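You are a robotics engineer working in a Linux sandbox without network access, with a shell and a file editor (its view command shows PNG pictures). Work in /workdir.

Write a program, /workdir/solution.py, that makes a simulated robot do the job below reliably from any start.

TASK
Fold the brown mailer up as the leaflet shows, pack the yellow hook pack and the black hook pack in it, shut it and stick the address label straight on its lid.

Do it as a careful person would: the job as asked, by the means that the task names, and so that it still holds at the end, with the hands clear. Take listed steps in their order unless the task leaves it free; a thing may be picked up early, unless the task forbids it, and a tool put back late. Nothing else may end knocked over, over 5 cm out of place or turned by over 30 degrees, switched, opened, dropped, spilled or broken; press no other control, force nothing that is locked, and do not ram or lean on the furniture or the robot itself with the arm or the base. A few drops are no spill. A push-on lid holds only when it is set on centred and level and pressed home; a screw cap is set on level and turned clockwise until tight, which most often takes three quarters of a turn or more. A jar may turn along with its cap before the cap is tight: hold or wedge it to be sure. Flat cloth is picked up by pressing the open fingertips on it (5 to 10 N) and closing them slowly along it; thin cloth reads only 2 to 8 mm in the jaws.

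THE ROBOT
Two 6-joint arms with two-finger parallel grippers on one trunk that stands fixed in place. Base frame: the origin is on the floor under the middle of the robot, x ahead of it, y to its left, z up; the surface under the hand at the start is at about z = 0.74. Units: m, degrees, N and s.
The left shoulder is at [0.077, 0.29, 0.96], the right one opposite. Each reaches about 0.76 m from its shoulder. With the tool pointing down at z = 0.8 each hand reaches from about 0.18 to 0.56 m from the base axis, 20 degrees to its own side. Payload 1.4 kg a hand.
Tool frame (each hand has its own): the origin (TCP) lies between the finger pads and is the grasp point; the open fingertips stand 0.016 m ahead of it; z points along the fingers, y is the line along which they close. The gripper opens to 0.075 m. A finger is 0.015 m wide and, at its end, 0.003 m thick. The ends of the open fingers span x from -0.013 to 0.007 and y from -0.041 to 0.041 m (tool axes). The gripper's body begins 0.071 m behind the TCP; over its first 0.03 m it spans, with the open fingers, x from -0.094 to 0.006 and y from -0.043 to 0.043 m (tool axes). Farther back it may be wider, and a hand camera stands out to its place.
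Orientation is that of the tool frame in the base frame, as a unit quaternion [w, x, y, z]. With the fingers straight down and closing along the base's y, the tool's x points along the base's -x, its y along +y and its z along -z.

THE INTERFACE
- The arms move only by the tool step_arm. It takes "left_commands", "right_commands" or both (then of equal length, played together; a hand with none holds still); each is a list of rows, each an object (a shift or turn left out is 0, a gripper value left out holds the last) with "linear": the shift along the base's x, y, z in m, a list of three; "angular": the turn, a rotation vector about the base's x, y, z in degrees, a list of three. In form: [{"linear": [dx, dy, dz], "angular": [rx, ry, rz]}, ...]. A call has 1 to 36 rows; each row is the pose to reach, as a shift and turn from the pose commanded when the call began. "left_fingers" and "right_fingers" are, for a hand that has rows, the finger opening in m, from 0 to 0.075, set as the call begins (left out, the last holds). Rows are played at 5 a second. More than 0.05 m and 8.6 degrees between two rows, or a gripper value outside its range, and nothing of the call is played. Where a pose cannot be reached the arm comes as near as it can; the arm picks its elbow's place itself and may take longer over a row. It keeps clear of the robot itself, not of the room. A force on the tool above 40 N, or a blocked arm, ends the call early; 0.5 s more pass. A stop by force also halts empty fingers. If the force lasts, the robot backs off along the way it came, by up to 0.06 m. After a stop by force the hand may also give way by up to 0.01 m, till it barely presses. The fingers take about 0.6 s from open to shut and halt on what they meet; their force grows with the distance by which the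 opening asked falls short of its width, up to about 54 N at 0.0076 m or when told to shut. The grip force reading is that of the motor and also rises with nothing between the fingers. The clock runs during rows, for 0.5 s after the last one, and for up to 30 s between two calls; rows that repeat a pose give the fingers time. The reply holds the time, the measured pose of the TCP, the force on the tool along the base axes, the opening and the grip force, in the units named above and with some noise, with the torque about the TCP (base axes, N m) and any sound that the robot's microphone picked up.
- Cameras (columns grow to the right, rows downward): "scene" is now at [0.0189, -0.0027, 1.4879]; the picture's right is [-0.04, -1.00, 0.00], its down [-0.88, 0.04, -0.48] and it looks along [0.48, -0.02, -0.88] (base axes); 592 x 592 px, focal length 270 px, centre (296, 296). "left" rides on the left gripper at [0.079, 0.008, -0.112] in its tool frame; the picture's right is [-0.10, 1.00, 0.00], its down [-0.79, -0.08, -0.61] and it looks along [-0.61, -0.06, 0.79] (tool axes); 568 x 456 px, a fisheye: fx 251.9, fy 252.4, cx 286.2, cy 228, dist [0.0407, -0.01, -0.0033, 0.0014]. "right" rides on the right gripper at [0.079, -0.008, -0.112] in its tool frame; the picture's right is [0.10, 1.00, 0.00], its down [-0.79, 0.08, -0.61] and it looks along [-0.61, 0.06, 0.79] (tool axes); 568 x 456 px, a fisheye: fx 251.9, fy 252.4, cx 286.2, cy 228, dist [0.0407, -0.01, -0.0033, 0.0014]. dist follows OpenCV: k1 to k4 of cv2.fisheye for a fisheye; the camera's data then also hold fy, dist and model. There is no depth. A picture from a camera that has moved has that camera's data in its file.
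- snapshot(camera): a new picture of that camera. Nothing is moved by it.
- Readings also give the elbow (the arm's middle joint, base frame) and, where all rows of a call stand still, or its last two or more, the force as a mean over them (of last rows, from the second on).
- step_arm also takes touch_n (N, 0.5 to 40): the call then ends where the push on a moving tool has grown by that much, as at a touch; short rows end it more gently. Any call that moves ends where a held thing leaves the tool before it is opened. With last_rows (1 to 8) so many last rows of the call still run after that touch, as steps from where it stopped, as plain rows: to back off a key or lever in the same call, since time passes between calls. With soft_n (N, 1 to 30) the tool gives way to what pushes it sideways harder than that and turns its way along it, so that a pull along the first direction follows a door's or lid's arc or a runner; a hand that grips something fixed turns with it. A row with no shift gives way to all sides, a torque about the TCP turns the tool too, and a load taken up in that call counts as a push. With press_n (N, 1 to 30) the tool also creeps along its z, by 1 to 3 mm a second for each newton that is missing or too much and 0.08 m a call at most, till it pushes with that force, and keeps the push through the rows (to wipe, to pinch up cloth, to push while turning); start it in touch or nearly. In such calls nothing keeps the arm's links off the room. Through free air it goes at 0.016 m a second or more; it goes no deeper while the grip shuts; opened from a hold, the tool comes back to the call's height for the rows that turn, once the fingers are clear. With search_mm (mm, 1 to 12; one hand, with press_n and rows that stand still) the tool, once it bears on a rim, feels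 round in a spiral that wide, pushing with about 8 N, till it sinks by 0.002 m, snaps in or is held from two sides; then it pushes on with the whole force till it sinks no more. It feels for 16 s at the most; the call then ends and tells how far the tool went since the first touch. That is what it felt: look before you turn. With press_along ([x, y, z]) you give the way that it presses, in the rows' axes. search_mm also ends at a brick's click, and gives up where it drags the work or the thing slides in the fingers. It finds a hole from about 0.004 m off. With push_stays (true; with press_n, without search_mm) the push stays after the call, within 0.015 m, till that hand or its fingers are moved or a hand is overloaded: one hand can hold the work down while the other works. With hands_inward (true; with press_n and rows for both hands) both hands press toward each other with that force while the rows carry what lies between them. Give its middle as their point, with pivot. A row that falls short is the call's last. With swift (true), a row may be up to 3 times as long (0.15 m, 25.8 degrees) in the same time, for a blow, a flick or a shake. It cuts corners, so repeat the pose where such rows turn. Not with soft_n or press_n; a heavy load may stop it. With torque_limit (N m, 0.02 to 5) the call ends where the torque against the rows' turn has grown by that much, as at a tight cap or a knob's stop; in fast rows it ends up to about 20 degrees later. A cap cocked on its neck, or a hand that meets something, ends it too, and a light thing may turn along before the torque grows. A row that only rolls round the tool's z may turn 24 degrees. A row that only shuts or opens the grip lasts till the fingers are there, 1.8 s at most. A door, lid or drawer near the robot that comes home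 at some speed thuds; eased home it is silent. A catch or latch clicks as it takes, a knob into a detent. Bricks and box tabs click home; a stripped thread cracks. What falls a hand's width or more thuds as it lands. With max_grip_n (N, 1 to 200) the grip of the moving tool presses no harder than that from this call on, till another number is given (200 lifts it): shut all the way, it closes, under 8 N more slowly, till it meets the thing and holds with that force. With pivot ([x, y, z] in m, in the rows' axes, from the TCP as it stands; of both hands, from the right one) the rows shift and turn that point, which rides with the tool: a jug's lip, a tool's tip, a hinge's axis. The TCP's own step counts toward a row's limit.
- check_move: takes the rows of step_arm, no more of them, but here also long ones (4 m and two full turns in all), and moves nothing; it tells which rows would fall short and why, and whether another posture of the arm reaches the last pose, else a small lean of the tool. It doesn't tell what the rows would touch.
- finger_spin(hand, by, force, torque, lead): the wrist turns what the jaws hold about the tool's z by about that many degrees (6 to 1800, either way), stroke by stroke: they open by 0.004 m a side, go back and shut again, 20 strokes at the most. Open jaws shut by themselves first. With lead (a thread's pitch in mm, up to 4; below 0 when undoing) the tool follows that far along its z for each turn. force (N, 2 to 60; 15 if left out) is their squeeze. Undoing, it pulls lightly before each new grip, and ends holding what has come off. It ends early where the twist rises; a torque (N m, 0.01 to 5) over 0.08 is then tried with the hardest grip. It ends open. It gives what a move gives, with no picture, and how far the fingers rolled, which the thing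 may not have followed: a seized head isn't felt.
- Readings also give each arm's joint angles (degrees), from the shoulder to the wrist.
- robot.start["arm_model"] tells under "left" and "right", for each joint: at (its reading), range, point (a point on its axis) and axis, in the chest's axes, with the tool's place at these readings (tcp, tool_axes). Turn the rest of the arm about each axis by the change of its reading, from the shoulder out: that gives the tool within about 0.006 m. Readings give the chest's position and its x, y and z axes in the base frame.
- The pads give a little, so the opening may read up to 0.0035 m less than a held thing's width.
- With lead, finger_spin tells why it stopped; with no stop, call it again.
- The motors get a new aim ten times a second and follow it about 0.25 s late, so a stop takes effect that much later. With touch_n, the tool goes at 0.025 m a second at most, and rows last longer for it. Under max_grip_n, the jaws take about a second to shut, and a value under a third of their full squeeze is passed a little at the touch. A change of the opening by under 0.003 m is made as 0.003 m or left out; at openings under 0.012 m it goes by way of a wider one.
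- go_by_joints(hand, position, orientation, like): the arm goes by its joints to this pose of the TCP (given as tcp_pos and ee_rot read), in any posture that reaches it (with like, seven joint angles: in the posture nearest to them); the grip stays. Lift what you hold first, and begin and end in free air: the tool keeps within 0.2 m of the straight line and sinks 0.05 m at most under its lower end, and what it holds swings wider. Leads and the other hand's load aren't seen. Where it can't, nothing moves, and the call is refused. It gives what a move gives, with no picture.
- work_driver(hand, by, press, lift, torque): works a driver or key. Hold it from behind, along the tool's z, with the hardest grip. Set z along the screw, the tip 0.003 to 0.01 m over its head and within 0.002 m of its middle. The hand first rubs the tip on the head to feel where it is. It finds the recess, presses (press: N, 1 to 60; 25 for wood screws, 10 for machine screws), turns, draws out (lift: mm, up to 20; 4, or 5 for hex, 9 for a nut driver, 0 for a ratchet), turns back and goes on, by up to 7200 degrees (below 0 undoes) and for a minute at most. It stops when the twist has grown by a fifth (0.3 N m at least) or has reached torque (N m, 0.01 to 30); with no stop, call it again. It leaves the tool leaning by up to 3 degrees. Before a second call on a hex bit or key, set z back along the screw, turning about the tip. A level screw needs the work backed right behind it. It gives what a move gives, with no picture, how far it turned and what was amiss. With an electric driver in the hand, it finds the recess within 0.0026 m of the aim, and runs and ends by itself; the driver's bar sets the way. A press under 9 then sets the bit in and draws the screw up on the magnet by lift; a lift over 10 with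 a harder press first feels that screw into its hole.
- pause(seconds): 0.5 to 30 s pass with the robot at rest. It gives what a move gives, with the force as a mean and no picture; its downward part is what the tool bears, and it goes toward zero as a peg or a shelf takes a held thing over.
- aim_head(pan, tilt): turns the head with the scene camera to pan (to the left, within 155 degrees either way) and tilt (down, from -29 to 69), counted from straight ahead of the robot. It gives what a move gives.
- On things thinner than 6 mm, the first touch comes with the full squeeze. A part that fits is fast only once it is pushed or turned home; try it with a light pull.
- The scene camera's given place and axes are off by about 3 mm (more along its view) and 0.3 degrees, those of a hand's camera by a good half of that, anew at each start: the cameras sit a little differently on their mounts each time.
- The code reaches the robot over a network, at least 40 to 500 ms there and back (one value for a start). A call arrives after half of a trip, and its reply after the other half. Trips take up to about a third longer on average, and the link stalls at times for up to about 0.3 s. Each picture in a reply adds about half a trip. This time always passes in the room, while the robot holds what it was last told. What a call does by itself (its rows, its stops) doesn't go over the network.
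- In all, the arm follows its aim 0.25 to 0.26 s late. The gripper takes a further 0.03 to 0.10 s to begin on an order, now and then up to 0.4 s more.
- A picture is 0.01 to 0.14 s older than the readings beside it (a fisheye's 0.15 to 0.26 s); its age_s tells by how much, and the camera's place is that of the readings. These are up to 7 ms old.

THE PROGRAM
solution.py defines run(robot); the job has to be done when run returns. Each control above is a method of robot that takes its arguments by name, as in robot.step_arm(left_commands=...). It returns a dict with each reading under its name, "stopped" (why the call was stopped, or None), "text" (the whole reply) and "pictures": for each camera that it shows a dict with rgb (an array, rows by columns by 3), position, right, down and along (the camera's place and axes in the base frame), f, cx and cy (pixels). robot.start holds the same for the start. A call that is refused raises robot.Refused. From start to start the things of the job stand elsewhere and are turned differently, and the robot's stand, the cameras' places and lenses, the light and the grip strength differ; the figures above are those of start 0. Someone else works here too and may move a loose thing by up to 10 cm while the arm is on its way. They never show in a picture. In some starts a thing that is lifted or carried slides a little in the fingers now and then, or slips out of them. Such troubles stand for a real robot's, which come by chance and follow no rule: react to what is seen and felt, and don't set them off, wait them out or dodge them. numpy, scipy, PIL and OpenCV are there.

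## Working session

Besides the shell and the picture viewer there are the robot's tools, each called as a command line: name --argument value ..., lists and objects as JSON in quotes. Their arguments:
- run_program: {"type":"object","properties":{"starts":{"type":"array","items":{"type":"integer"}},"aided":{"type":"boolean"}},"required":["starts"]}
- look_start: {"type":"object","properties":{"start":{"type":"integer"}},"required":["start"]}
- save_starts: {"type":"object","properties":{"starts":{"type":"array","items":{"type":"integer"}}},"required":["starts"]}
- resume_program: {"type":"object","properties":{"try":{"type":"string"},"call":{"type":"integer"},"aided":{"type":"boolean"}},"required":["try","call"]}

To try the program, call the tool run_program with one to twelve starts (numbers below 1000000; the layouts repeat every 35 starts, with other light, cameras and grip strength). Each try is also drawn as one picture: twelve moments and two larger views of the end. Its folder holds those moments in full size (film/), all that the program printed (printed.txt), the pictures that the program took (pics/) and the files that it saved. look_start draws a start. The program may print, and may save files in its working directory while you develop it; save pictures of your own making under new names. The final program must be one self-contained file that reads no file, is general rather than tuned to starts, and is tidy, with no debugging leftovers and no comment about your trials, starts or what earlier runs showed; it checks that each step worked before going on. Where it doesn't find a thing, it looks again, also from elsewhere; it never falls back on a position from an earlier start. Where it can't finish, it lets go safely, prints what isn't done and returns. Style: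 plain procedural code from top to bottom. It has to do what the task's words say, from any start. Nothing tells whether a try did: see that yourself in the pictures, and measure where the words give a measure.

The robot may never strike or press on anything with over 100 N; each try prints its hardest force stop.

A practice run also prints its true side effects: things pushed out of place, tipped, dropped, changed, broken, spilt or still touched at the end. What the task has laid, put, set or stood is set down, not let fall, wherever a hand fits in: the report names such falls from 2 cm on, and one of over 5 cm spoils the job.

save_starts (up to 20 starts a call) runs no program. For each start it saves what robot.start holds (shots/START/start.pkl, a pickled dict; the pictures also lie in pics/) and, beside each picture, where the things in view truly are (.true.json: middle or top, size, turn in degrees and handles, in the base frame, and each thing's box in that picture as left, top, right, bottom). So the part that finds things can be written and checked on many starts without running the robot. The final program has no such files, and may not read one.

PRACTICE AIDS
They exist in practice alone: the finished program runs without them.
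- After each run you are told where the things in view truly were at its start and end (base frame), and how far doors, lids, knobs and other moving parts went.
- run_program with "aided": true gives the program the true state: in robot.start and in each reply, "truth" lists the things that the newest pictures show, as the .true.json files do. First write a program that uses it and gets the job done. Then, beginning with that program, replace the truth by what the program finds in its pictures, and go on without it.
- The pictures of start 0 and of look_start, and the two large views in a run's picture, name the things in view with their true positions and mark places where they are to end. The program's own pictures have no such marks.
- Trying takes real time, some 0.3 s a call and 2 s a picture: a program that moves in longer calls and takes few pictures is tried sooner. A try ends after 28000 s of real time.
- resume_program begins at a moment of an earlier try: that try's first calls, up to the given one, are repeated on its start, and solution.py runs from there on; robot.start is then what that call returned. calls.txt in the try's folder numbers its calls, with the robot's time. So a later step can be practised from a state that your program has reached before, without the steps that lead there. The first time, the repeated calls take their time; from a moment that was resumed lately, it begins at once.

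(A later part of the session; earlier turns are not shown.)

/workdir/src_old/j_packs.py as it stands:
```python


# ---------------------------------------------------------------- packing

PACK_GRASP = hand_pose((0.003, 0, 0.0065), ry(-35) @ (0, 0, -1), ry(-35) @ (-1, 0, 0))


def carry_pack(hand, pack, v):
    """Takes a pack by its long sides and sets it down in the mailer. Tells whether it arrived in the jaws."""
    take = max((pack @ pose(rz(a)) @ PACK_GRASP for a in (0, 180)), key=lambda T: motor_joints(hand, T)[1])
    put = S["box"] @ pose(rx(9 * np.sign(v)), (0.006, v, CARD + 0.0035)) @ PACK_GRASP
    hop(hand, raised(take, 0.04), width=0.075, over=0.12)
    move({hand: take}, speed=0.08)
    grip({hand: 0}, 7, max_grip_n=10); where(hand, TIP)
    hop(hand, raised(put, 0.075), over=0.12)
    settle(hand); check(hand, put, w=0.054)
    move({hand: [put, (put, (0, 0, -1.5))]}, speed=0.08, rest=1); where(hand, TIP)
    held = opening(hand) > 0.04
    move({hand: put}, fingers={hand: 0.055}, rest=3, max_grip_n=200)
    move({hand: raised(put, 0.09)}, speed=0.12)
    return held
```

```bash
cd /workdir; cat src/h_fold.py src/i_walls.py
```

```text
# ---------------------------------------------------------------- working on the mailer

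def slanted(hand, tip, lean, pitch=0, roll=0, finger=0.0):
    """The pose of a hand that leans out to its own side and points forward by pitch, with its fingertips at tip in the
    mailer's frame. Its camera faces the front at roll 0 and its own side at roll 90. With open jaws, finger leads from
    their middle to the fingertip meant: above 0 the outer one at roll 0, the rear one at roll 90."""
    s = SIDE[hand]
    R = ry(-pitch) @ rx(-s * lean) @ rz(-s * roll)
    return S["box"] @ hand_pose(tip, R @ (0, 0, -1), R @ (-1, 0, 0), TIP + vec(0, s * finger, 0))


def easiest(hand, poses_for, choices):
    """The first of the choices whose poses the arm reaches with ease; else the one that comes nearest to that."""
    return max(choices, key=lambda choice: min(8, *(ease(hand, T) for T in poses_for(choice))))


def along_box(v):
    return S["box"][:3, :3] @ np.asarray(v, float)


def outward(name, angle):
    return along_box(crease_frame(name, angle)[:3, 0])


def tangent(name, angle):
    return along_box(crease_frame(name, angle)[:3, 2])


def hold(hand, u, v, lean, pitch=0, roll=0, force=23, width=0):
    """Presses the mailer onto the table with the fingertips, with this force or as hard as the soft wrist allows."""
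    T = slanted(hand, (u, v, CARD), lean, pitch, roll)
    force *= min(1, 22 / angle_between(T, wound_up(hand, T, (0, 0, -force))))
    hop(hand, raised(T, 0.025), width=width)
    move({hand: [T, (T, (0, 0, -force))]}, speed=0.08)
    S["hold"] = hand, T, force


def let_go(height):
    hand, T, _ = S.pop("hold")
    move({hand: [T, raised(T, height)]}, speed=0.12)


def release(width=0.03, back=0.06):
    """Opens the holding hand and draws it back along its fingers."""
    hand, T, _ = S.pop("hold")
    move({hand: T})
    grip({hand: width}, 2, max_grip_n=200)
    move({hand: backed(T, back)})


def work(hand, steps, **options):
    """Moves a hand through poses and forces, while the holding hand pushes the other way."""
    steps = [step if isinstance(step, tuple) else (step, np.zeros(3)) for step in steps]
    paths = {hand: steps}
    if "hold" in S:
        holder, T, force = S["hold"]
        twist = lambda U, push: np.cross(apply(U, TIP) - apply(T, TIP), push)[2] / STIFFNESS[5]
        paths[holder] = [(hand_pose(apply(T, TIP), *(rz(-twist(U, push)) @ T[:3, [2, 0]]).T), vec(-0.7 * push[0], -0.7 * push[1], -force))
                         for U, push in steps]
    move(paths, **options)


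def insist(hand, limit, rest):
    """Pushes harder, up to a limit, till the fingertips are where they are aimed."""
    for _ in range(2):
        q = motor_joints(hand, S["aim"][hand])[0]
        tip = lambda force: apply(arm_frames(hand, q + wind_up(hand, q, force))[4], TIP)
        give = np.stack([tip(0.1 * axis) - tip(np.zeros(3)) for axis in np.eye(3)], 1) / 0.1
        push = S["push"][hand] + np.linalg.solve(give, apply(S["aim"][hand], TIP) - apply(tool(hand), TIP))
        work(hand, [(S["aim"][hand], push * min(1, limit / np.linalg.norm(push)))], rest=rest)


def spring(name, angle):
    """The moment (N m) with which a crease resists at this angle."""
    length = np.ptp(apply(UNCREASE[name], PANELS[name][2])[:, 1])
    return 0.014 * length * np.clip(angle - S["angles"][name], 0, 8 + 0.39 * max(angle, 0))


def bend(hand, name, radius, way, rest=0):
    """Pushes a panel round its crease with the shut fingertips.
    way: rows of the angle, the place along the crease, and the hand's lean, pitch and roll."""
    way = np.array(way, float)
    legs = [np.linspace(a, b, 1 + max(1, int(abs(b[0] - a[0]) / 12)))[1:] for a, b in zip(way, way[1:])]
    work(hand, [(slanted(hand, on_arc(name, angle, radius, along, 0.0045), *attitude), spring(name, angle) / radius * tangent(name, angle))
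                for angle, along, *attitude in np.vstack([way[:1]] + legs)], speed=0.07, rest=rest)


def way_aside(hand):
    """The way to a pose out at a hand's own side, from where it does not hide the mailer."""
    up = at_least(S["aim"][hand], 0.09)
    aside = [slanted(hand, (u, SIDE[hand] * v, 0.13), 15, 15, 45) for u, v in ((0, 0.21), (0.04, 0.24), (-0.05, 0.18))]
    return [up] + swing(hand, up, easiest(hand, lambda T: [T], aside))


def step_aside(*hands):
    move({hand: way_aside(hand) for hand in hands}, speed=0.22)
    for hand in hands:
        renew_command(hand)


# ---------------------------------------------------------------- the front and the back wall

def flick(hand, name):
    """Pushes a fingertip against a flat ear's edge and drags the edge up, so that it stays a little up.
    Gives how much higher than thought the fingertip felt the table."""
    edge = lambda a, r=0.053: slanted(hand, on_arc(name, a, r, SIDE[hand] * 0.08, 0.0015), 8, finger=0.03)
    beside = edge(0, 0.06)
    hop(hand, raised(beside, 0.03), width=0.06)
    move({hand: [raised(beside, 0.008), beside, (beside, (0, 0, -3))]}, speed=0.06, rest=1)
    level = tool(hand)[2, 3] - beside[2, 3]
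    start, down, inward = raised(beside, level), vec(0, 0, -1.5), -5 * outward(name, 0)
    work(hand, [raised(start, 0.002), start, (start, down), (raised(edge(0), level), down + inward)], speed=0.02, rest=2)
    work(hand, [(raised(edge(0), level), inward)], rest=2)
    work(hand, [(raised(edge(a), level), 1.2 * tangent(name, a) - 5 * outward(name, a)) for a in (8, 16, 24, 32)], speed=0.03, rest=8)
    work(hand, [raised(edge(32), level), raised(edge(32, 0.065), level)], speed=0.08)
    return level


def lift_front_wall(hand):
    """Gets under a front ear, pinches it and lifts the front wall off the table by it."""
    s, name = SIDE[hand], hand + " front ear"
    hold(other(hand), -0.015, s * -0.02, 40, -8)
    level = flick(hand, name)
    under = lambda a, r, u, lean, width: raised(slanted(hand, on_arc(name, a, r, s * u, 0.0015), lean, finger=width / 2), level)
    work(hand, [raised(under(0, 0.066, 0.082, 25, 0.03), 0.015)], fingers={hand: 0.03})
    work(hand, [raised(under(0, r, 0.082, 30, 0.03), 0.0015) for r in (0.064, 0.045)], speed=0.04)
    work(hand, [under(20, 0.04, 0.085, 38, 0.03), under(35, 0.032, 0.088, 42, 0.03), under(48, 0.026, 0.09, 42, 0.018)], speed=0.05)
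    pinched = under(48, 0.026, 0.09, 42, 0.003)
    work(hand, [pinched], fingers={hand: 0}, rest=3)
    require(opening(hand) > 0.001, "the front ear was not caught")
    turned = lambda a: S["box"] @ crease_frame("front", a) @ inv(S["box"] @ crease_frame("front")) @ pinched
    work(hand, [(turned(a), vec(0, 0, 2.5)) for a in (5, 15, 30, 40)], speed=0.05, rest=8)
    work(hand, [turned(20)])
    work(hand, [turned(20)], fingers={hand: 0.02}, rest=2)
    work(hand, [backed(turned(20), 0.06)])
    let_go(0.06)
    S["angles"].update({"front": 19, name: 25})
    step_aside(*HANDS)
    track("front")
    require(S["angles"]["front"] > 10, "the front wall did not stay off the table")


def raise_front_wall(hand):
    """Pushes the lifted front wall up by its edge, with the front finger, and on past upright."""
    along, start, width = -SIDE[hand] * 0.03, S["angles"]["front"], 0.05
    hold(other(hand), 0.048, SIDE[hand] * -0.04, 40)
    finger_at = lambda point, lean=25, pitch=8: slanted(hand, point, lean, pitch, 90, -width / 2)
    at_edge = lambda a, out=0.0: backed(finger_at(on_arc("front", a, 0.061, along, 0.0015) - (out, 0, 0)), -0.011)
    on_face = lambda a, radius, behind: finger_at(on_arc("front", a, radius, along, behind), 30)
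    hop(hand, raised(at_edge(start, 0.012), 0.04), width=width)
    work(hand, [at_edge(start, 0.012), at_edge(start, 0.002)]
         + [(at_edge(a), along_box(4 * ry(-min(30, 90 - a))[:, 0])) for a in np.linspace(start + 2, 70, 4)], speed=0.06)
    work(hand, [(on_face(a, 0.049, 0.0015), spring("front", a) / 0.049 * tangent("front", a)) for a in (85, 98, 112)], speed=0.07, rest=10)
    work(hand, [on_face(80, 0.05, 0.002), on_face(50, 0.055, 0.003), raised(on_face(50, 0.055, 0.003), 0.05)])
    let_go(0.09)
    S["angles"]["front"] = 59
    step_aside(*HANDS)
    track("front")
    require(S["angles"]["front"] > 42, "the front wall did not stay up")


def pinch(hand, T, width, over, back=0.055):
    """Comes along the fingers to pose T and shuts the jaws on the card there."""
    hop(hand, backed(T, back), over, width)
    move({hand: T}, speed=0.1)
    grip({hand: 0})
    require(opening(hand) > 0.001, f"the {hand} hand did not catch the card")


def on_front_wall(hand, angle, along, lean):
    return slanted(hand, on_arc("front", angle, 0.032, along), lean, 90 - angle, 90)


def pinch_front_wall(hand, along, lean):
    """Pinches the front wall; close to the robot the fingers come more steeply than it stands. Gives their angle."""
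    now = np.clip(S["angles"]["front"], 66, 88)
    at = lambda angle: slanted(hand, on_arc("front", now, 0.032, along), lean, 90 - angle, 90)
    angle = easiest(hand, lambda angle: [at(angle), backed(at(angle), 0.05)], np.linspace(now, max(now, 84), 4))
    pinch(hand, at(angle), 0.04 if now > 75 else 0.06 + 0.0008 * (angle - now), 0.1, back=0.05)
    return angle


def hold_front_wall(hand, place=None, angle=88):
    """Pinches the front wall, stands it upright, slides the mailer to a place by it and holds it down there."""
    along = -0.042 * SIDE[hand]
    at_angle = lambda a: on_front_wall(hand, a, along, 35)
    move({hand: [(at_angle(a), (0, 0, -3)) for a in np.linspace(pinch_front_wall(hand, along, 35), angle, 3)[1:]]}, speed=0.08)
    S["angles"]["front"] = angle
    if place is not None:
        S["box"] = place
        move({hand: raised(at_angle(angle), 0.002), other(hand): way_aside(other(hand))[-1]}, speed=0.08, rest=1)
        S["box"] = shifted(place, (tool(hand) - S["aim"][hand])[:3, 3] * (1, 1, 0))
    move({hand: [at_angle(angle), (at_angle(angle), (0, 0, -8))]})
    S["hold"] = hand, at_angle(angle), 8


def bring_to(place):
    """Slides the mailer to a place by its front wall, unless it is about there."""
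    if distance(S["box"], place) > 0.015 or angle_between(S["box"], place) > 5:
        front = S["angles"]["front"]
        hold_front_wall("right", place)
        release(0.05)
        S["angles"]["front"] = front
        step_aside(*HANDS)
        track("front", "back", "lid")


def on_wing(back, lid, fold):
    """The pose, in the mailer's frame, of the left jaws on the lid's wing: at these slopes of the back wall and the lid,
    and this fold of the wing."""
    return placings({"back": back, "lid": lid - back, "left wing": fold})["left wing"] @ hand_pose((0.168, 0.09, 0.0015), (-0.06, -1, 0))


def lift_lid(place):
    """Lifts the blank by its front wall and trails it to a place, takes the wing of the lid that is then off the table,
    sets the blank down and pulls the lid up."""
    hand, holder = "left", "right"
    grasp = lambda angle: inv(S["box"]) @ on_front_wall(holder, angle, 0.03, 30)
    landed = easiest(holder, lambda T: [T, backed(T, 0.045)], [place @ grasp(angle) for angle in (66, 72, 78, 84)])
    bent = max(0, S["angles"]["back"] - 4)
    drooping = pose(ry(19), (-0.003, 0, -0.023)) @ on_wing(4 + bent, 10 + bent, 22)
    aloft = easiest(hand, lambda T: [T @ drooping, backed(T @ drooping, 0.07)],
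                    [place @ pose(rz(yaw) @ rx(15), (0, -0.02, 0.1)) for yaw in (0, 7, 14, 21)])
    pinch_front_wall(holder, 0.03, 30)
    hop(hand, backed(aloft @ drooping, 0.07), 0.1, 0.066)
    move({holder: [raised(S["aim"][holder], 0.03), aloft @ grasp(66)]}, speed=0.1, rest=2)
    move({hand: aloft @ drooping}, speed=0.1)
    grip({hand: 0})
    caught = opening(hand) > 0.001
    S["box"] = place
    move({holder: [raised(landed, 0.04), landed],
          hand: [raised(place @ on_wing(12, 12, 24), 0.025), place @ on_wing(24, 24, 26)]}, speed=0.08)
    require(caught, "the lid's wing was not caught")
    S["hold"] = holder, landed, 0
    release(0.05, 0.045)
    hold(holder, -0.02, 0, 15, 20, 90, force=15)
    S["angles"].update({"back": 22, "lid": 2, "left wing": 26})
    track()
    strain = lambda a: np.sign(a) * min(abs(a), 8 + 0.37 * abs(a))
    work(hand, [(S["box"] @ on_wing(back, lid, fold), (0.057 * strain(back) - 0.049 * strain(lid - back)) * tangent("back", back))
                for back, lid, fold in ((24, 24, 26), (42, 39, 26), (60, 54, 23), (80, 70, 20), (100, 86, 18))], speed=0.07, rest=3)
    work(hand, [S["box"] @ on_wing(75, 70, 15), S["box"] @ on_wing(52, 52, 12)], speed=0.07)
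    work(hand, [S["aim"][hand]], fingers={hand: 0.03}, rest=2)
    work(hand, [backed(S["aim"][hand], 0.06)])
    let_go(0.09)
    S["angles"].update({"back": 46, "lid": 0, "left wing": 10})
    step_aside(*HANDS)
    track("back", also=[{"back": 0}])
    require(S["angles"]["back"] > 30, "the lid did not stay up")


def behind_lid(hand, angle, radius, pitch, v=0.058):
    """The pose of shut fingers that come from the side behind the lid, at this angle of the back wall."""
    lean, roll = (np.interp(angle, (122, 160), ends) for ends in ((62, 32), (0, 45)))
    return slanted(hand, on_arc("back", angle, radius, SIDE[hand] * v, 0.0065), lean, pitch, roll)


def push_lid(hand, way, rest=0):
    """Pushes the back wall round its crease by the lid. way: rows of the angle, the radius and the hand's pitch."""
    work(hand, [(behind_lid(hand, angle, radius, pitch), spring("back", angle) / radius * tangent("back", angle))
                for angle, radius, pitch in way], speed=0.08, rest=rest)


def leave_lid(hand, *angles):
    """Lets the back wall spring back through these angles and takes the fingers out to the side."""
    work(hand, [behind_lid(hand, angle, 0.084, max(0, 70 - angle)) for angle in angles]
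         + [behind_lid(hand, angles[-1], 0.084, max(0, 70 - angles[-1]), 0.15)], speed=0.1)


def raise_back_wall():
    """Bends the back wall far over, by the lid, so that it comes to rest about upright."""
    bring_to(choose_place(BACK_POSES + TAKING_POSES, 0.23)[0])
    start = np.clip(S["angles"]["back"] - 16, 25, 50)
    on_flap = lambda lean, pitch: slanted("right", (-0.012, -0.172, CARD), lean, pitch, 90)
    slant = easiest("right", lambda slant: [on_flap(*slant)], ((42, 0), (42, 12), (32, 12), (42, 24), (25, 24)))
    hold("right", -0.012, -0.172, *slant, 90, width=0.07)
    held = tool("right")
    go("left", behind_lid("left", start, 0.11, 20, 0.15), 0)
    push_lid("left", [(start, 0.11, 20), (55, 0.095, 14), (70, 0.082, 8), (90, 0.075, 0), (105, 0.076, 0), (122, 0.078, 5)], 1)
    rest, S["angles"]["back"] = S["angles"]["back"], 118
    track()
    S["angles"]["back"] = rest
    push_lid("left", [(122, 0.078, 5), (137, 0.078, 10), (150, 0.076, 15), (168, 0.074, 15)], 2)
    insist("left", 11, rest=3)
    S["hold"] = "right", shifted(S["hold"][1], (tool("right") - held)[:3, 3] * (1, 1, 0)), S["hold"][2]
    leave_lid("left", 132, 118, 100, 76)
    let_go(0.09)
    S["angles"].update({"back": 88, "left back ear": -18, "right back ear": -18})
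    step_aside(*HANDS)
    track("front", "back")
    require(S["angles"]["back"] > 64, "the back wall did not stay up")


# ---------------------------------------------------------------- the ears and the side walls

def fold_back_ear(hand):
    """Reaches behind a back ear, under the lid's wing, and pushes it round till it lies against its wall."""
    name, along = hand + " back ear", -SIDE[hand] * 0.088
    at = lambda angle, radius, *slant, up=0: raised(slanted(hand, on_arc(name, angle, radius, along, 0.0045), *slant), up)
    beside = at(-24, 0.075, 49, 46, 95)
    hop(hand, backed(beside, 0.05), width=0)
    work(hand, [beside, at(-24, 0.05, 49, 46, 95)], speed=0.1)
    bend(hand, name, 0.043, [(angle, along, *slant) for angle, *slant in (
        (-15, 49, 47, 95), (10, 49, 52, 90), (45, 49, 50, 90), (70, 46, 38, 90), (92, 36, 32, 90), (128, 35, 32, 90), (170, 40, 44, 90))], rest=4)
    work(hand, [at(145, 0.048, 38, 38, 90, up=0.007), at(120, 0.054, 38, 36, 90, up=0.025), at(112, 0.055, 38, 30, 90, up=0.055)])
    S["angles"][name] = 88


def fold_front_ear(hand):
    s, name = SIDE[hand], hand + " front ear"
    along, radius, start = s * 0.1, 0.04, min(S["angles"][name], 60) - 18
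    hop(hand, slanted(hand, on_arc(name, start, radius, along, 0.0045), 50, 15, 90), width=0)
    bend(hand, name, radius, [(angle, along, lean, pitch, 90) for angle, lean, pitch in (
        (start, 50, 15), (75, 50, 15), (100, 50, 0), (125, 45, -10), (166, 40, -12))], rest=4)
    work(hand, [slanted(hand, on_arc(name, 110, 0.045, along, 0.005), 45, 0, 90), slanted(hand, (-0.01, s * 0.1, 0.09), 45, 10, 90)])
    S["angles"][name] = 88


def right_back_wall(hand):
    """Pushes the back wall upright by the lid."""
    go(hand, behind_lid(hand, 60, 0.084, 10, 0.15), 0)
    push_lid(hand, [(60, 0.084, 10), (78, 0.082, 5), (100, 0.08, 0)], 3)
    leave_lid(hand, 72)


def get_under_side(hand, pitch):
    """Tilts the mailer by its front wall, so that a side flap leaves the table, and slips the fingers under the flap."""
    s = SIDE[hand]
    holder, held, force = S["hold"]
    under = lambda v: slanted(hand, (-0.03, s * v, 0.007), 35, pitch)
    hop(hand, raised(under(0.235), 0.02), width=0)
    edge = S["box"] @ pose(p=(0, -s * 0.088, 0))
    move({holder: [(held, (0, 0, -2)), edge @ pose(rx(s * 11)) @ inv(edge) @ held]}, speed=0.08, rest=1)
    move({hand: [raised(under(0.215), 0.008), under(0.19)]}, speed=0.1)
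    hinge = S["box"] @ crease_frame("front")
    upright = hinge @ pose(ry(-3)) @ inv(hinge) @ held
    move({holder: [held, (upright, (0, 0, -force))]}, speed=0.08)
    S["hold"] = holder, upright, force
    S["angles"].update({hand + " outer": 11, hand + " top": 8, hand + " inner": 7})
    track()


def roll_side(hand, pitch):
    """Lifts a side flap, rolls it over the ears and pinches it together, so that its tabs come to their slots."""

    def step(outer, top, inner, radius, u, push, lean, pitch, width=0.0):
        panel = placings({hand + " outer": outer, hand + " top": top, hand + " inner": inner})[hand + " inner"]
        point = apply(panel, (u, SIDE[hand] * (0.1561 + radius), -0.0025))
        return slanted(hand, point, lean, pitch, finger=-width / 2), push * along_box(panel[:3, 2])

    work(hand, [step(15, 2, 2, 0.038, -0.028, 0.2, 42, pitch), step(35, 8, 6, 0.038, -0.025, 0.4, 55, min(pitch, 30)),
                step(50, 11, 9, 0.04, -0.02, 0.5, 62, 25)], speed=0.08)
    work(hand, [step(*way, 25, 0.06) for way in (
        (60, 14, 11, 0.04, -0.015, 0.6, 62), (75, 18, 14, 0.04, -0.015, 0.6, 62), (90, 22, 18, 0.04, -0.015, 0.8, 60),
        (90, 35, 30, 0.04, -0.015, 1, 45), (90, 50, 40, 0.038, -0.015, 1.2, 34))],
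        speed=0.07, fingers={hand: 0.06})
    work(hand, [step(90, 68, 55, 0.033, 0, 1.7, 21, 35, 0.046)], speed=0.05, fingers={hand: 0.046})
    work(hand, [step(90, 80, 72, 0.038, 0.015, 1, 6, 46, 0.028)], speed=0.05, fingers={hand: 0.028})
    work(hand, [astride(hand, 0.078)], speed=0.05)
    work(hand, [astride(hand)], speed=0.05, fingers={hand: 0.011}, rest=1)
    grip({hand: 0}, 5, max_grip_n=6)
    require(0.007 < opening(hand) < 0.016, f"the {hand} side wall did not roll over")
    S["angles"].update({hand + " outer": 90, hand + " top": 85, hand + " inner": 95, "back": 88})


def astride(hand, v=0.085, z=0.024):
    """The pose of jaws that come from the front over a rolled side wall; a little lower, their throat bears on it."""
    return slanted(hand, (0.036, SIDE[hand] * v, z), 0, 52)


def lock_side(hand):
    """Presses on the rolled side wall till its tabs click home. Its ears let it down only with both walls upright,
    so the other hand rights the back wall, which the squeeze then keeps, and takes the front wall again."""
    helper, pressing = other(hand), astride(hand, z=0.017)
    for rightings in range(4):
        work(hand, [(pressing, (0, 0, -7))], rest=3)
        if not S["clicks"] and (rightings or hand == "right"):
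            grip({hand: 0.014})
            grip({hand: 0}, 5, max_grip_n=10)
        if S["clicks"] or rightings == 3:
            break
        release()
        step_aside(helper)
        S["hold"] = hand, pressing, 7
        right_back_wall(helper)
        step_aside(helper)
        move({hand: astride(hand, z=0.028)})
        hold_front_wall(helper, angle=91)
    work(hand, [astride(hand)])
    work(hand, [astride(hand), astride(hand, z=0.035), astride(hand, z=0.09)], speed=0.08, fingers={hand: 0.035}, max_grip_n=200)
    release()
    S["angles"].update(front=90 if S["clicks"] else 52, back=90 if S["clicks"] else 80)
    step_aside(*HANDS)
    require(S["clicks"], f"the tabs of the {hand} side wall did not click home")
    track("lid")


def fold_side(hand):
    """Folds a side's ears in, rolls its flap over them and locks it."""
    if S.get("side") != hand:
        S.update(side=hand, clicks=0)
    if not S["clicks"]:
        hold_front_wall(other(hand), choose_place(SIDE_POSES if hand == "left" else mirrored(SIDE_POSES) + PACKING_POSES)[0])
        track("back")
        pitch = easiest(hand, lambda pitch: [slanted(hand, (-0.03, SIDE[hand] * 0.235, 0.007), 35, pitch)], (30, 35, 25, 20, 15))
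        if S["angles"][hand + " outer"] < 25:
            fold_back_ear(hand)
            fold_front_ear(hand)
            if hand == "left":
                right_back_wall(hand)
            get_under_side(hand, pitch)
        else:
            hop(hand, slanted(hand, (-0.03, SIDE[hand] * 0.18, 0.03), 42, pitch), 0.1, 0)
        roll_side(hand, pitch)
        lock_side(hand)


def press_sides():
    """Presses both side walls right down, on their tops."""
    for hand in HANDS:
        on_top = lambda lean: slanted(hand, (-0.01, SIDE[hand] * 0.081, 0.0645), lean, 22, 90)
        T = on_top(easiest(hand, lambda lean: [raised(on_top(lean), 0.045)], (-8, -3, 3, 10, 20)))
        hop(hand, raised(T, 0.02), 0.11, 0)
        move({hand: [T, (T, (0, 0, -13))]}, speed=0.06, rest=3)
        move({hand: [T, raised(T, 0.04)]})
        step_aside(hand)
```

```bash
cd /workdir; cat src/b_motion.py src/j_packs.py
```

```text
# ---------------------------------------------------------------- moving

FRICTION = vec(0.2, 0.68, 0.38, 0.33, 0.34, 0.36)
STIFFNESS = np.radians([80, 80, 80, 10, 10, 10]) / 1.17
TIP = vec(0.0015, 0, 0.016)
PLATE = (0.162, 0.856)


def small(x):
    return pose(turn(x[:3]), np.asarray(x[3:6]) / 1000)


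def true_pose(hand, q, error=None):
    """Where the tool really is at the read joint angles q, by the arm's calibration."""
    x = S["error"][hand] if error is None else error
    foot = pose(p=(0.06, 0.3 * SIDE[hand], 0.96))
    sag = np.zeros(6)
    frames = arm_frames(hand, q)
    weight = np.cross(frames[3][:3, 2], [0, 0, 1])
    sag[3], sag[4] = x[18] * weight @ frames[2][:3, 1], x[19] * SIDE[hand] * weight @ frames[2][:3, 0]
    return foot @ small(x[6:12]) @ inv(foot) @ arm_frames(hand, q + x[:6] + sag)[4] @ small(x[12:18])


def motor_joints(hand, T):
    """The joint readings at which the tool really is at T, and their margin to the limits."""
    M = T
    for _ in range(3):
        q, margin = joints_for(hand, M)
        now = true_pose(hand, q)
        M = arm_frames(hand, q)[4]
        M = pose(T[:3, :3] @ now[:3, :3].T @ M[:3, :3], M[:3, 3] + T[:3, 3] - now[:3, 3])
    return joints_for(hand, M)


def wind_up(hand, q, force):
    """How far (degrees) the soft joints must be aimed past q for the fingertips to push with this force."""
    if not np.any(force):
        return np.zeros(6)
    tips = [apply(arm_frames(hand, q + step)[4], TIP) for step in np.vstack([np.zeros(6), 0.01 * np.eye(6)])]
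    return (tips[1:] - tips[0]) @ force / np.radians(0.01) / STIFFNESS


def wound_up(hand, T, force):
    """The pose to command for the fingertips to push with this force at pose T."""
    q = joints_for(hand, T)[0]
    return arm_frames(hand, q + wind_up(hand, q, np.asarray(force, float)))[4]


def tool(hand):
    """The tool's pose. A part of the joints' give under a push does not show in their readings."""
    q = joints_for(hand, read_pose(S["reply"], hand))[0]
    return true_pose(hand, q - 0.145 * wind_up(hand, q, S["push"][hand]))


def opening(hand):
    return S["reply"][hand + "_gripper_width"]


def begin(robot):
    S.update(robot=robot, reply=robot.start, clicks=0, error={h: np.zeros(20) for h in HANDS}, sights={h: [] for h in HANDS})
    S["command"], S["obstacles"] = {h: read_pose(robot.start, h) for h in HANDS}, np.zeros((0, 3))
    S["aim"] = dict(S["command"])
    S["lag"], S["doubt"] = {h: np.zeros(6) for h in HANDS}, dict.fromkeys(HANDS, 0)
    S["push"] = {h: np.zeros(3) for h in HANDS}
    S["gain"], S["head error"] = {c: np.ones(3, np.float32) for c in robot.start["pictures"]}, np.eye(4)
    S["mount"] = {h: inv(S["command"][h]) @ camera_pose(robot.start["pictures"][h]) for h in HANDS}


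def play(commands, **options):
    """Sends motor poses, row by row, and keeps track of what is commanded. A call is taken up again where it ended only
    because card came free of both fingers, a row fell a little short, or a push that was meant was taken for a block."""
    blocks = 0
    while all(commands.values()):
        commands = thin_out(commands)
        rows = {hand + "_commands": [{"linear": (T[:3, 3] - S["command"][hand][:3, 3]).tolist(),
                                      "angular": rotvec(T[:3, :3] @ S["command"][hand][:3, :3].T).tolist()} for T in poses[:36]]
                for hand, poses in commands.items()}
        reply = S["reply"] = S["robot"].step_arm(**rows, **options)
        S["clicks"] += reply["text"].count("click")
        stopped, short = reply["stopped"], re.search(r"(left|right) hand out of reach.*?row (\d+).*?short by ([\d.]+)", reply["text"])
        stop = re.search(r"row (\d+) \((left|right) hand.*(held thing|blocked;)", stopped or "")
        pushing = stop and np.any(S["push"][stop[2]]) and "leant" not in reply["text"] and blocks < 2
        harmless = stop and (stop[3] == "held thing" or pushing)
        played = int(stop[1]) - 1 if stop else int(short[2]) if short else 36
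        if stopped:
            blocks += "blocked" in stopped
            S["command"] = {hand: read_pose(reply, hand) for hand in HANDS}
        else:
            S["command"].update({hand: poses[:played][-1] for hand, poses in commands.items()})
        if short and not stopped:
            S["doubt"][short[1]] += float(short[3]) + 0.0005
        if (stopped and not harmless) or (short and S["doubt"][short[1]] > 0.015):
            for hand in HANDS if stopped else commands:
                S["lag"][hand], S["push"][hand] = np.zeros(6), np.zeros(3)
                S["aim"][hand] = tool(hand)
            raise Failed(f"a move was cut short: {stopped or 'the pose is out of reach'}")
        commands = {hand: poses[played:] for hand, poses in commands.items()}


def renew_command(hand):
    """After rows that fell short the robot's commanded pose is not known exactly: sets it anew, in free air."""
    T = S["command"][hand]
    if S["doubt"][hand] or distance(T, read_pose(S["reply"], hand)) > 0.02:
        S["reply"] = S["robot"].go_by_joints(
            hand=hand, position=T[:3, 3].tolist(), orientation=np.roll(Rotation.from_matrix(T[:3, :3]).as_quat(), 1).tolist(),
            like=S["reply"][hand + "_joint angles"])
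        S["doubt"][hand] = 0


def move(paths, speed=0.15, fingers=None, rest=0, **options):
    """Moves one or both tools in step through their ways: lists of poses, or of (pose, force to push with)."""
    ways = {}
    for hand, path in paths.items():
        steps = [step if isinstance(step, tuple) else (step, np.zeros(3)) for step in (path if isinstance(path, list) else [path])]
        ways[hand] = [(S["aim"][hand], S["push"][hand])] + [(T, np.asarray(force, float)) for T, force in steps]
    legs = max(len(way) for way in ways.values())
    ways = {h: way + [way[-1]] * (legs - len(way)) for h, way in ways.items()}
    spin = min(36, 15 + 200 * speed)
    times = [0]
    for i in range(legs - 1):
        times.append(times[-1] + 1e-4 + max(max(
            distance(way[i][0], way[i + 1][0]) / speed, angle_between(way[i][0], way[i + 1][0]) / spin,
            np.linalg.norm((way[i + 1][1] - way[i][1]) * [3, 3, 1]) / 20) for way in ways.values()))
    marks = [0]
    for b in times[1:]:
        if b - marks[-1] >= 0.15 or b == times[-1]:
            marks += list(np.linspace(marks[-1], b, 1 + int(np.ceil((b - marks[-1]) / 0.2)))[1:])
    rows = {h: [] for h in ways}
    for hand, way in ways.items():
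        before = motor_joints(hand, way[0][0])[0]
        for f in np.interp(marks[1:], times, range(legs)):
            i = min(int(f), legs - 2)
            (A, a), (B, b) = way[i:i + 2]
            q, margin = motor_joints(hand, between(A, B, f - i))
            require(margin > -8, f"the {hand} arm cannot reach its pose")
            S["lag"][hand] = np.clip(S["lag"][hand] + 4 * (q - before), -FRICTION, FRICTION)
            before = q
            q = q + S["lag"][hand] + wind_up(hand, q, a + (f - i) * (b - a))
            rows[hand].append(arm_frames(hand, np.clip(q, LIMITS[:, 0] + 1, LIMITS[:, 1] - 1))[4])
        rows[hand] += [rows[hand][-1]] * rest
    for hand, way in ways.items():
        S["aim"][hand], S["push"][hand] = way[-1]
    play(rows, **{h + "_fingers": w for h, w in (fingers or {}).items()}, **options)


def swing(hand, A, B):
    """A way from pose A to pose B through free air that the joints can follow: a list of poses."""
    straight = [between(A, B, f) for f in np.linspace(0, 1, 9)[1:]]
    a, b = motor_joints(hand, A)[0], motor_joints(hand, B)[0]
    if all(motor_joints(hand, T)[1] > 0 for T in straight[:-1]) and abs(a[5] - b[5]) < 150:
        return straight
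    way = [true_pose(hand, a + f * (b - a)) for f in np.linspace(0, 1, 9)[1:-1]]
    return [shifted(T, [0, 0, max(0, U[2, 3] - T[2, 3])]) for T, U in zip(way, straight)] + [B]


def thin_out(rows):
    """Puts in rows where a step would be longer than the robot takes."""
    out = {h: [S["command"][h]] for h in rows}
    for i in range(len(next(iter(rows.values())))):
        n = 1 + int(max(max(distance(r[i], out[h][-1]) / 0.048, angle_between(r[i], out[h][-1]) / 8.4) for h, r in rows.items()))
        for h, r in rows.items():
            out[h] += [between(out[h][-1], r[i], k / n) for k in range(1, n + 1)]
    return {h: r[1:] for h, r in out.items()}


def settle(*hands, within=0.001):
    """Takes out what friction has left between aim and place."""
    for _ in range(2):
        rows = {}
        for hand in hands:
            if distance(tool(hand), S["aim"][hand]) > within:
                aim = motor_joints(hand, S["aim"][hand])[0]
                now = joints_for(hand, read_pose(S["reply"], hand))[0]
                lead = joints_for(hand, S["command"][hand])[0] - now
                off = aim - now
                lead = np.where(np.abs(off) < 0.08, lead, np.where(lead * off > 0, lead, 0.7 * FRICTION * np.sign(off)))
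                S["lag"][hand] = np.clip(lead, -1.6 * FRICTION, 1.6 * FRICTION)
                q = np.clip(aim + S["lag"][hand], LIMITS[:, 0] + 1, LIMITS[:, 1] - 1)
                rows[hand] = [arm_frames(hand, q)[4]] * 2
        if not rows:
            return
        play(rows)


def grip(widths, rows=4, **options):
    play({h: [S["command"][h]] * rows for h in widths}, **{h + "_fingers": w for h, w in widths.items()}, **options)


def hand_pose(tip, pointing=(0, 0, -1), camera_side=(-1, 0, 0), point=TIP):
    """The tool pose that puts a point of the tool at tip, fingers along pointing, hand camera to camera_side."""
    R = facing(pointing, camera_side)
    return pose(R, np.asarray(tip, float) - R @ point)


def go(hand, T, width=None):
    """Takes a hand through free air to a pose."""
    move({hand: swing(hand, S["aim"][hand], T)}, speed=0.22, fingers=None if width is None else {hand: width})


def at_least(T, height):
    """The pose, raised if need be till the fingertips are this high above the table."""
    return raised(T, max(0, TABLE + height - apply(T, TIP)[2]))


def hop(hand, T, over=0.085, width=None):
    """Takes a hand to a pose by way of a height above the table."""
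    start = at_least(S["aim"][hand], over)
    move({hand: [start] + swing(hand, start, at_least(T, over)) + [T]}, speed=0.22, fingers=None if width is None else {hand: width})


def park(*hands):
    """Raises the hands out of the scene camera's view of the table."""
    ways = {}
    for hand in hands:
        s = SIDE[hand]
        turned = pose(rz(s * max(0, 1.3 * s * yaw_of(S["table"]))), (0.06, s * 0.3, 0))
        ways[hand] = swing(hand, S["aim"][hand], turned @ pose(ry(-55) @ DOWN, (0.24, s * 0.02, 1.19)))
    move(ways, speed=0.22)
    for hand in hands:
        renew_command(hand)


# ---------------------------------------------------------------- packing

PACKING_PITCH, TURNING_PITCHES = 41, (0, 15, 30, 41, -15)
PACK_VOTES = {"yellow": yellow_vote, "black": black_vote}


def seek(what, find, hand):
    """Looks for a thing with the scene camera and a hand's camera, from one lookout after the other."""
    for x, y in ((None, None), (0.29, 0.32), (0.42, 0.26), (0.25, 0.2)):
        park(*HANDS) if x is None else go(hand, pose(DOWN, (x, SIDE[hand] * y, 1)))
        for camera in ("scene", hand):
            found = find(without_arms(look(camera), S["reply"]) if camera == "scene" else look(camera))
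            if found is not None:
                return found
    raise Failed(f"the {what} was not found")


def packed():
    """For each pack that lies in the mailer, how far it lies left of the middle."""
    park(*HANDS)
    track("lid")
    picture, floor, found = look("scene"), raised(S["box"], CARD), {}
    starts = [vec(*x) for x in itertools.product((-16, 0, 16), range(-48, 49, 16), range(0, 180, 45))]
    for colour, vote_of in PACK_VOTES.items():
        x, agreement = fit_solids([picture], vote_of, floor[:3, 3], 0.12, lambda x: [apply(nudged(floor, x), PACK)], vec(6, 6, 10), starts)
        if agreement > 0.25 and abs(x[0]) < 35 and abs(x[1]) < 60:
            found[colour] = x[1] / 1000
    return found


def on_pack(pitch, yaw=0):
    """The pose, in a pack's frame, of jaws that hold it by its long sides."""
    return pose(rz(yaw)) @ hand_pose((0.003, 0, 0.0065), ry(-pitch) @ (0, 0, -1), ry(-pitch) @ (-1, 0, 0))


def room_to_take(hand, T, mailer):
    return min(8, *(ease(hand, U, mailer) for U in (T, raised(T, 0.09))))


def pack_grasp(hand, pack, pitches):
    """Of the ways to take a pack at these pitches, the one with most room, in the pack's frame; and that room."""
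    mailer, grasps = mailer_edges(), [on_pack(pitch, yaw) for pitch in pitches for yaw in (0, 180)]
    return max(((grasp, room_to_take(hand, pack @ grasp, mailer)) for grasp in grasps), key=lambda way: way[1])


def take_pack(hand, colour, pack, grasp):
    """Looks at a pack from close by and grips it."""
    go(hand, raised(pack @ grasp, 0.09), 0.075)
    seen, agreement = fit_pack(look(hand), pack)
    require(agreement > 0.6 and distance(seen, pack) < 0.02, f"the {colour} pack is no longer where it was")
    move({hand: [raised(seen @ grasp, 0.04), seen @ grasp]}, speed=0.08)
    grip({hand: 0}, 7, max_grip_n=10)
    require(0.042 < opening(hand) < 0.053, f"the {colour} pack was not caught")
    S["carried"] = seen @ grasp


def put_down(hand, T, width):
    move({hand: [raised(T, 0.06), T, (T, (0, 0, -1.5))]}, speed=0.08, rest=1)
    move({hand: T}, fingers={hand: width}, rest=3, max_grip_n=200)
    del S["carried"]


def room_to_lay(place, others, mailer):
    """How far a pack at this place keeps from the table's edges, the mailer and the other packs, in steps of 2 mm."""
    return 500 * min(on_table_by(place[:3, 3]) - 0.06, np.linalg.norm((mailer - place[:3, 3])[:, :2], axis=1).min() - 0.06,
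                     *(distance(place, T) - 0.095 for T in others))


def turn_pack(hand, colour, pack, others):
    """Takes a pack from above and sets it down so that the hand can take it at the pitch needed for packing."""
    grasp, mailer = pack_grasp(hand, pack, TURNING_PITCHES)[0], mailer_edges()
    places = [shifted(pack, (dx, dy, 0)) @ pose(rz(yaw)) for dx in (0, -0.07, 0.07, -0.14) for dy in (0, 0.07, -0.07) for yaw in range(0, 360, 30)]
    place = max(places, key=lambda place: min(room_to_lay(place, others, mailer) + 6, room_to_take(hand, place @ grasp, mailer),
                                              pack_grasp(hand, place, [PACKING_PITCH])[1]) - 10 * distance(place, pack))
    take_pack(hand, colour, pack, grasp)
    hop(hand, raised(place @ grasp, 0.06), 0.125)
    put_down(hand, raised(place @ grasp, 0.002), 0.075)
    move({hand: raised(place @ grasp, 0.12)})


def draw_pack(hand, pack, others):
    """Hooks the shut fingertips over the far edge of a pack and draws it to where it can be taken."""
    mailer, toward = mailer_edges(), np.degrees(np.arctan2(pack[1, 3] - 0.3 * SIDE[hand], pack[0, 3] - 0.06))

    def hook(heading, roll):
        R = rz(heading) @ ry(-45) @ rz(-SIDE[hand] * roll)
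        edge = 1 / np.max(np.abs(rz(heading)[:, 0] @ pack[:3, :2]) / PACK[:, :2].max(0))
        return hand_pose(pack[:3, 3] + rz(heading) @ (edge + 0.015, 0, 0.009), R @ (0, 0, -1), R @ (-1, 0, 0))

    def merit(way):
        T, pull = way
        rooms = [room_to_take(hand, T, mailer) + 4, room_to_take(hand, shifted(T, pull), mailer),
                 pack_grasp(hand, shifted(pack, pull), TURNING_PITCHES)[1] - 3, *(room_to_lay(shifted(pack, f * pull), others, mailer) + 5 for f in (0.5, 1))]
        return np.dot(np.minimum(np.array(rooms) - 5, 0), (4, 4, 1, 0.5, 1)) - 10 * np.linalg.norm(pull)

    T, pull = max(((hook(toward + a, roll), rz(toward + a) @ (-length, 0, 0))
                   for a in range(-60, 61, 15) for roll in (90, 45, -90) for length in (0.07, 0.12, 0.17)), key=merit)
    require(room_to_take(hand, T, mailer) > -4, "a pack is out of reach")
    hop(hand, raised(T, 0.03), 0.1, 0)
    move({hand: [T, (T, (0, 0, -1.5)), (shifted(T, pull), vec(0, 0, -1.5) + unit(pull)), raised(shifted(T, 0.95 * pull), 0.09)]}, speed=0.07)


def ready_pack(hand, colour):
    """Finds a pack and, if need be, draws it closer and turns it. Gives its pose and the grasp for packing it."""
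    for moves_left in range(4, -1, -1):
        pack = seek(colour + " pack", lambda picture: find_pack(colour, picture), hand)
        grasp, room = pack_grasp(hand, pack, [PACKING_PITCH])
        if room > 0:
            return pack, grasp
        require(moves_left, f"the {colour} pack could not be laid ready")
        park(*HANDS)
        picture = without_arms(look("scene"), S["reply"])
        others = [T for T in (find_pack(c, picture) for c in PACK_VOTES if c != colour) if T is not None]
        if pack_grasp(hand, pack, TURNING_PITCHES)[1] > 0:
            turn_pack(hand, colour, pack, others)
        else:
            draw_pack(hand, pack, others)


def round_the_wing(hand, start, end):
    """A way for a pack from beside the mailer to above its floor that passes in front of the standing lid's wing."""
    abreast = lambda T, v: shifted(T, along_box((0, max(0, v - (inv(S["box"]) @ T)[1, 3]), 0)))
    before = shifted(end, along_box((-0.035, 0, 0)))
    return [start, abreast(start, 0.22)] + swing(hand, abreast(start, 0.22), abreast(before, 0.19)) + [before]


def carry_in(colour, v):
    """Takes a pack by its long sides and sets it down in the mailer, this far left of the middle."""
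    hand = "left"
    take_pack(hand, colour, *ready_pack(hand, colour))
    put = S["box"] @ pose(rx(9 * np.sign(v)), (0.002, v, CARD + 0.0035)) @ on_pack(PACKING_PITCH)
    move({hand: round_the_wing(hand, raised(S["carried"], 0.09), raised(put, 0.09))}, speed=0.2, rest=1)
    require(opening(hand) > 0.04, f"the {colour} pack slipped out of the fingers")
    put_down(hand, put, 0.055)
    move({hand: [raised(put, 0.05), shifted(put, along_box((-0.035, 0, 0.1)))]}, speed=0.12)


def put_in_pack(colour):
    inside = packed()
    if colour not in inside:
        carry_in(colour, 0.032 if sum(inside.values()) < 0 else -0.032)
        require(colour in packed(), f"the {colour} pack is not in the mailer")
```

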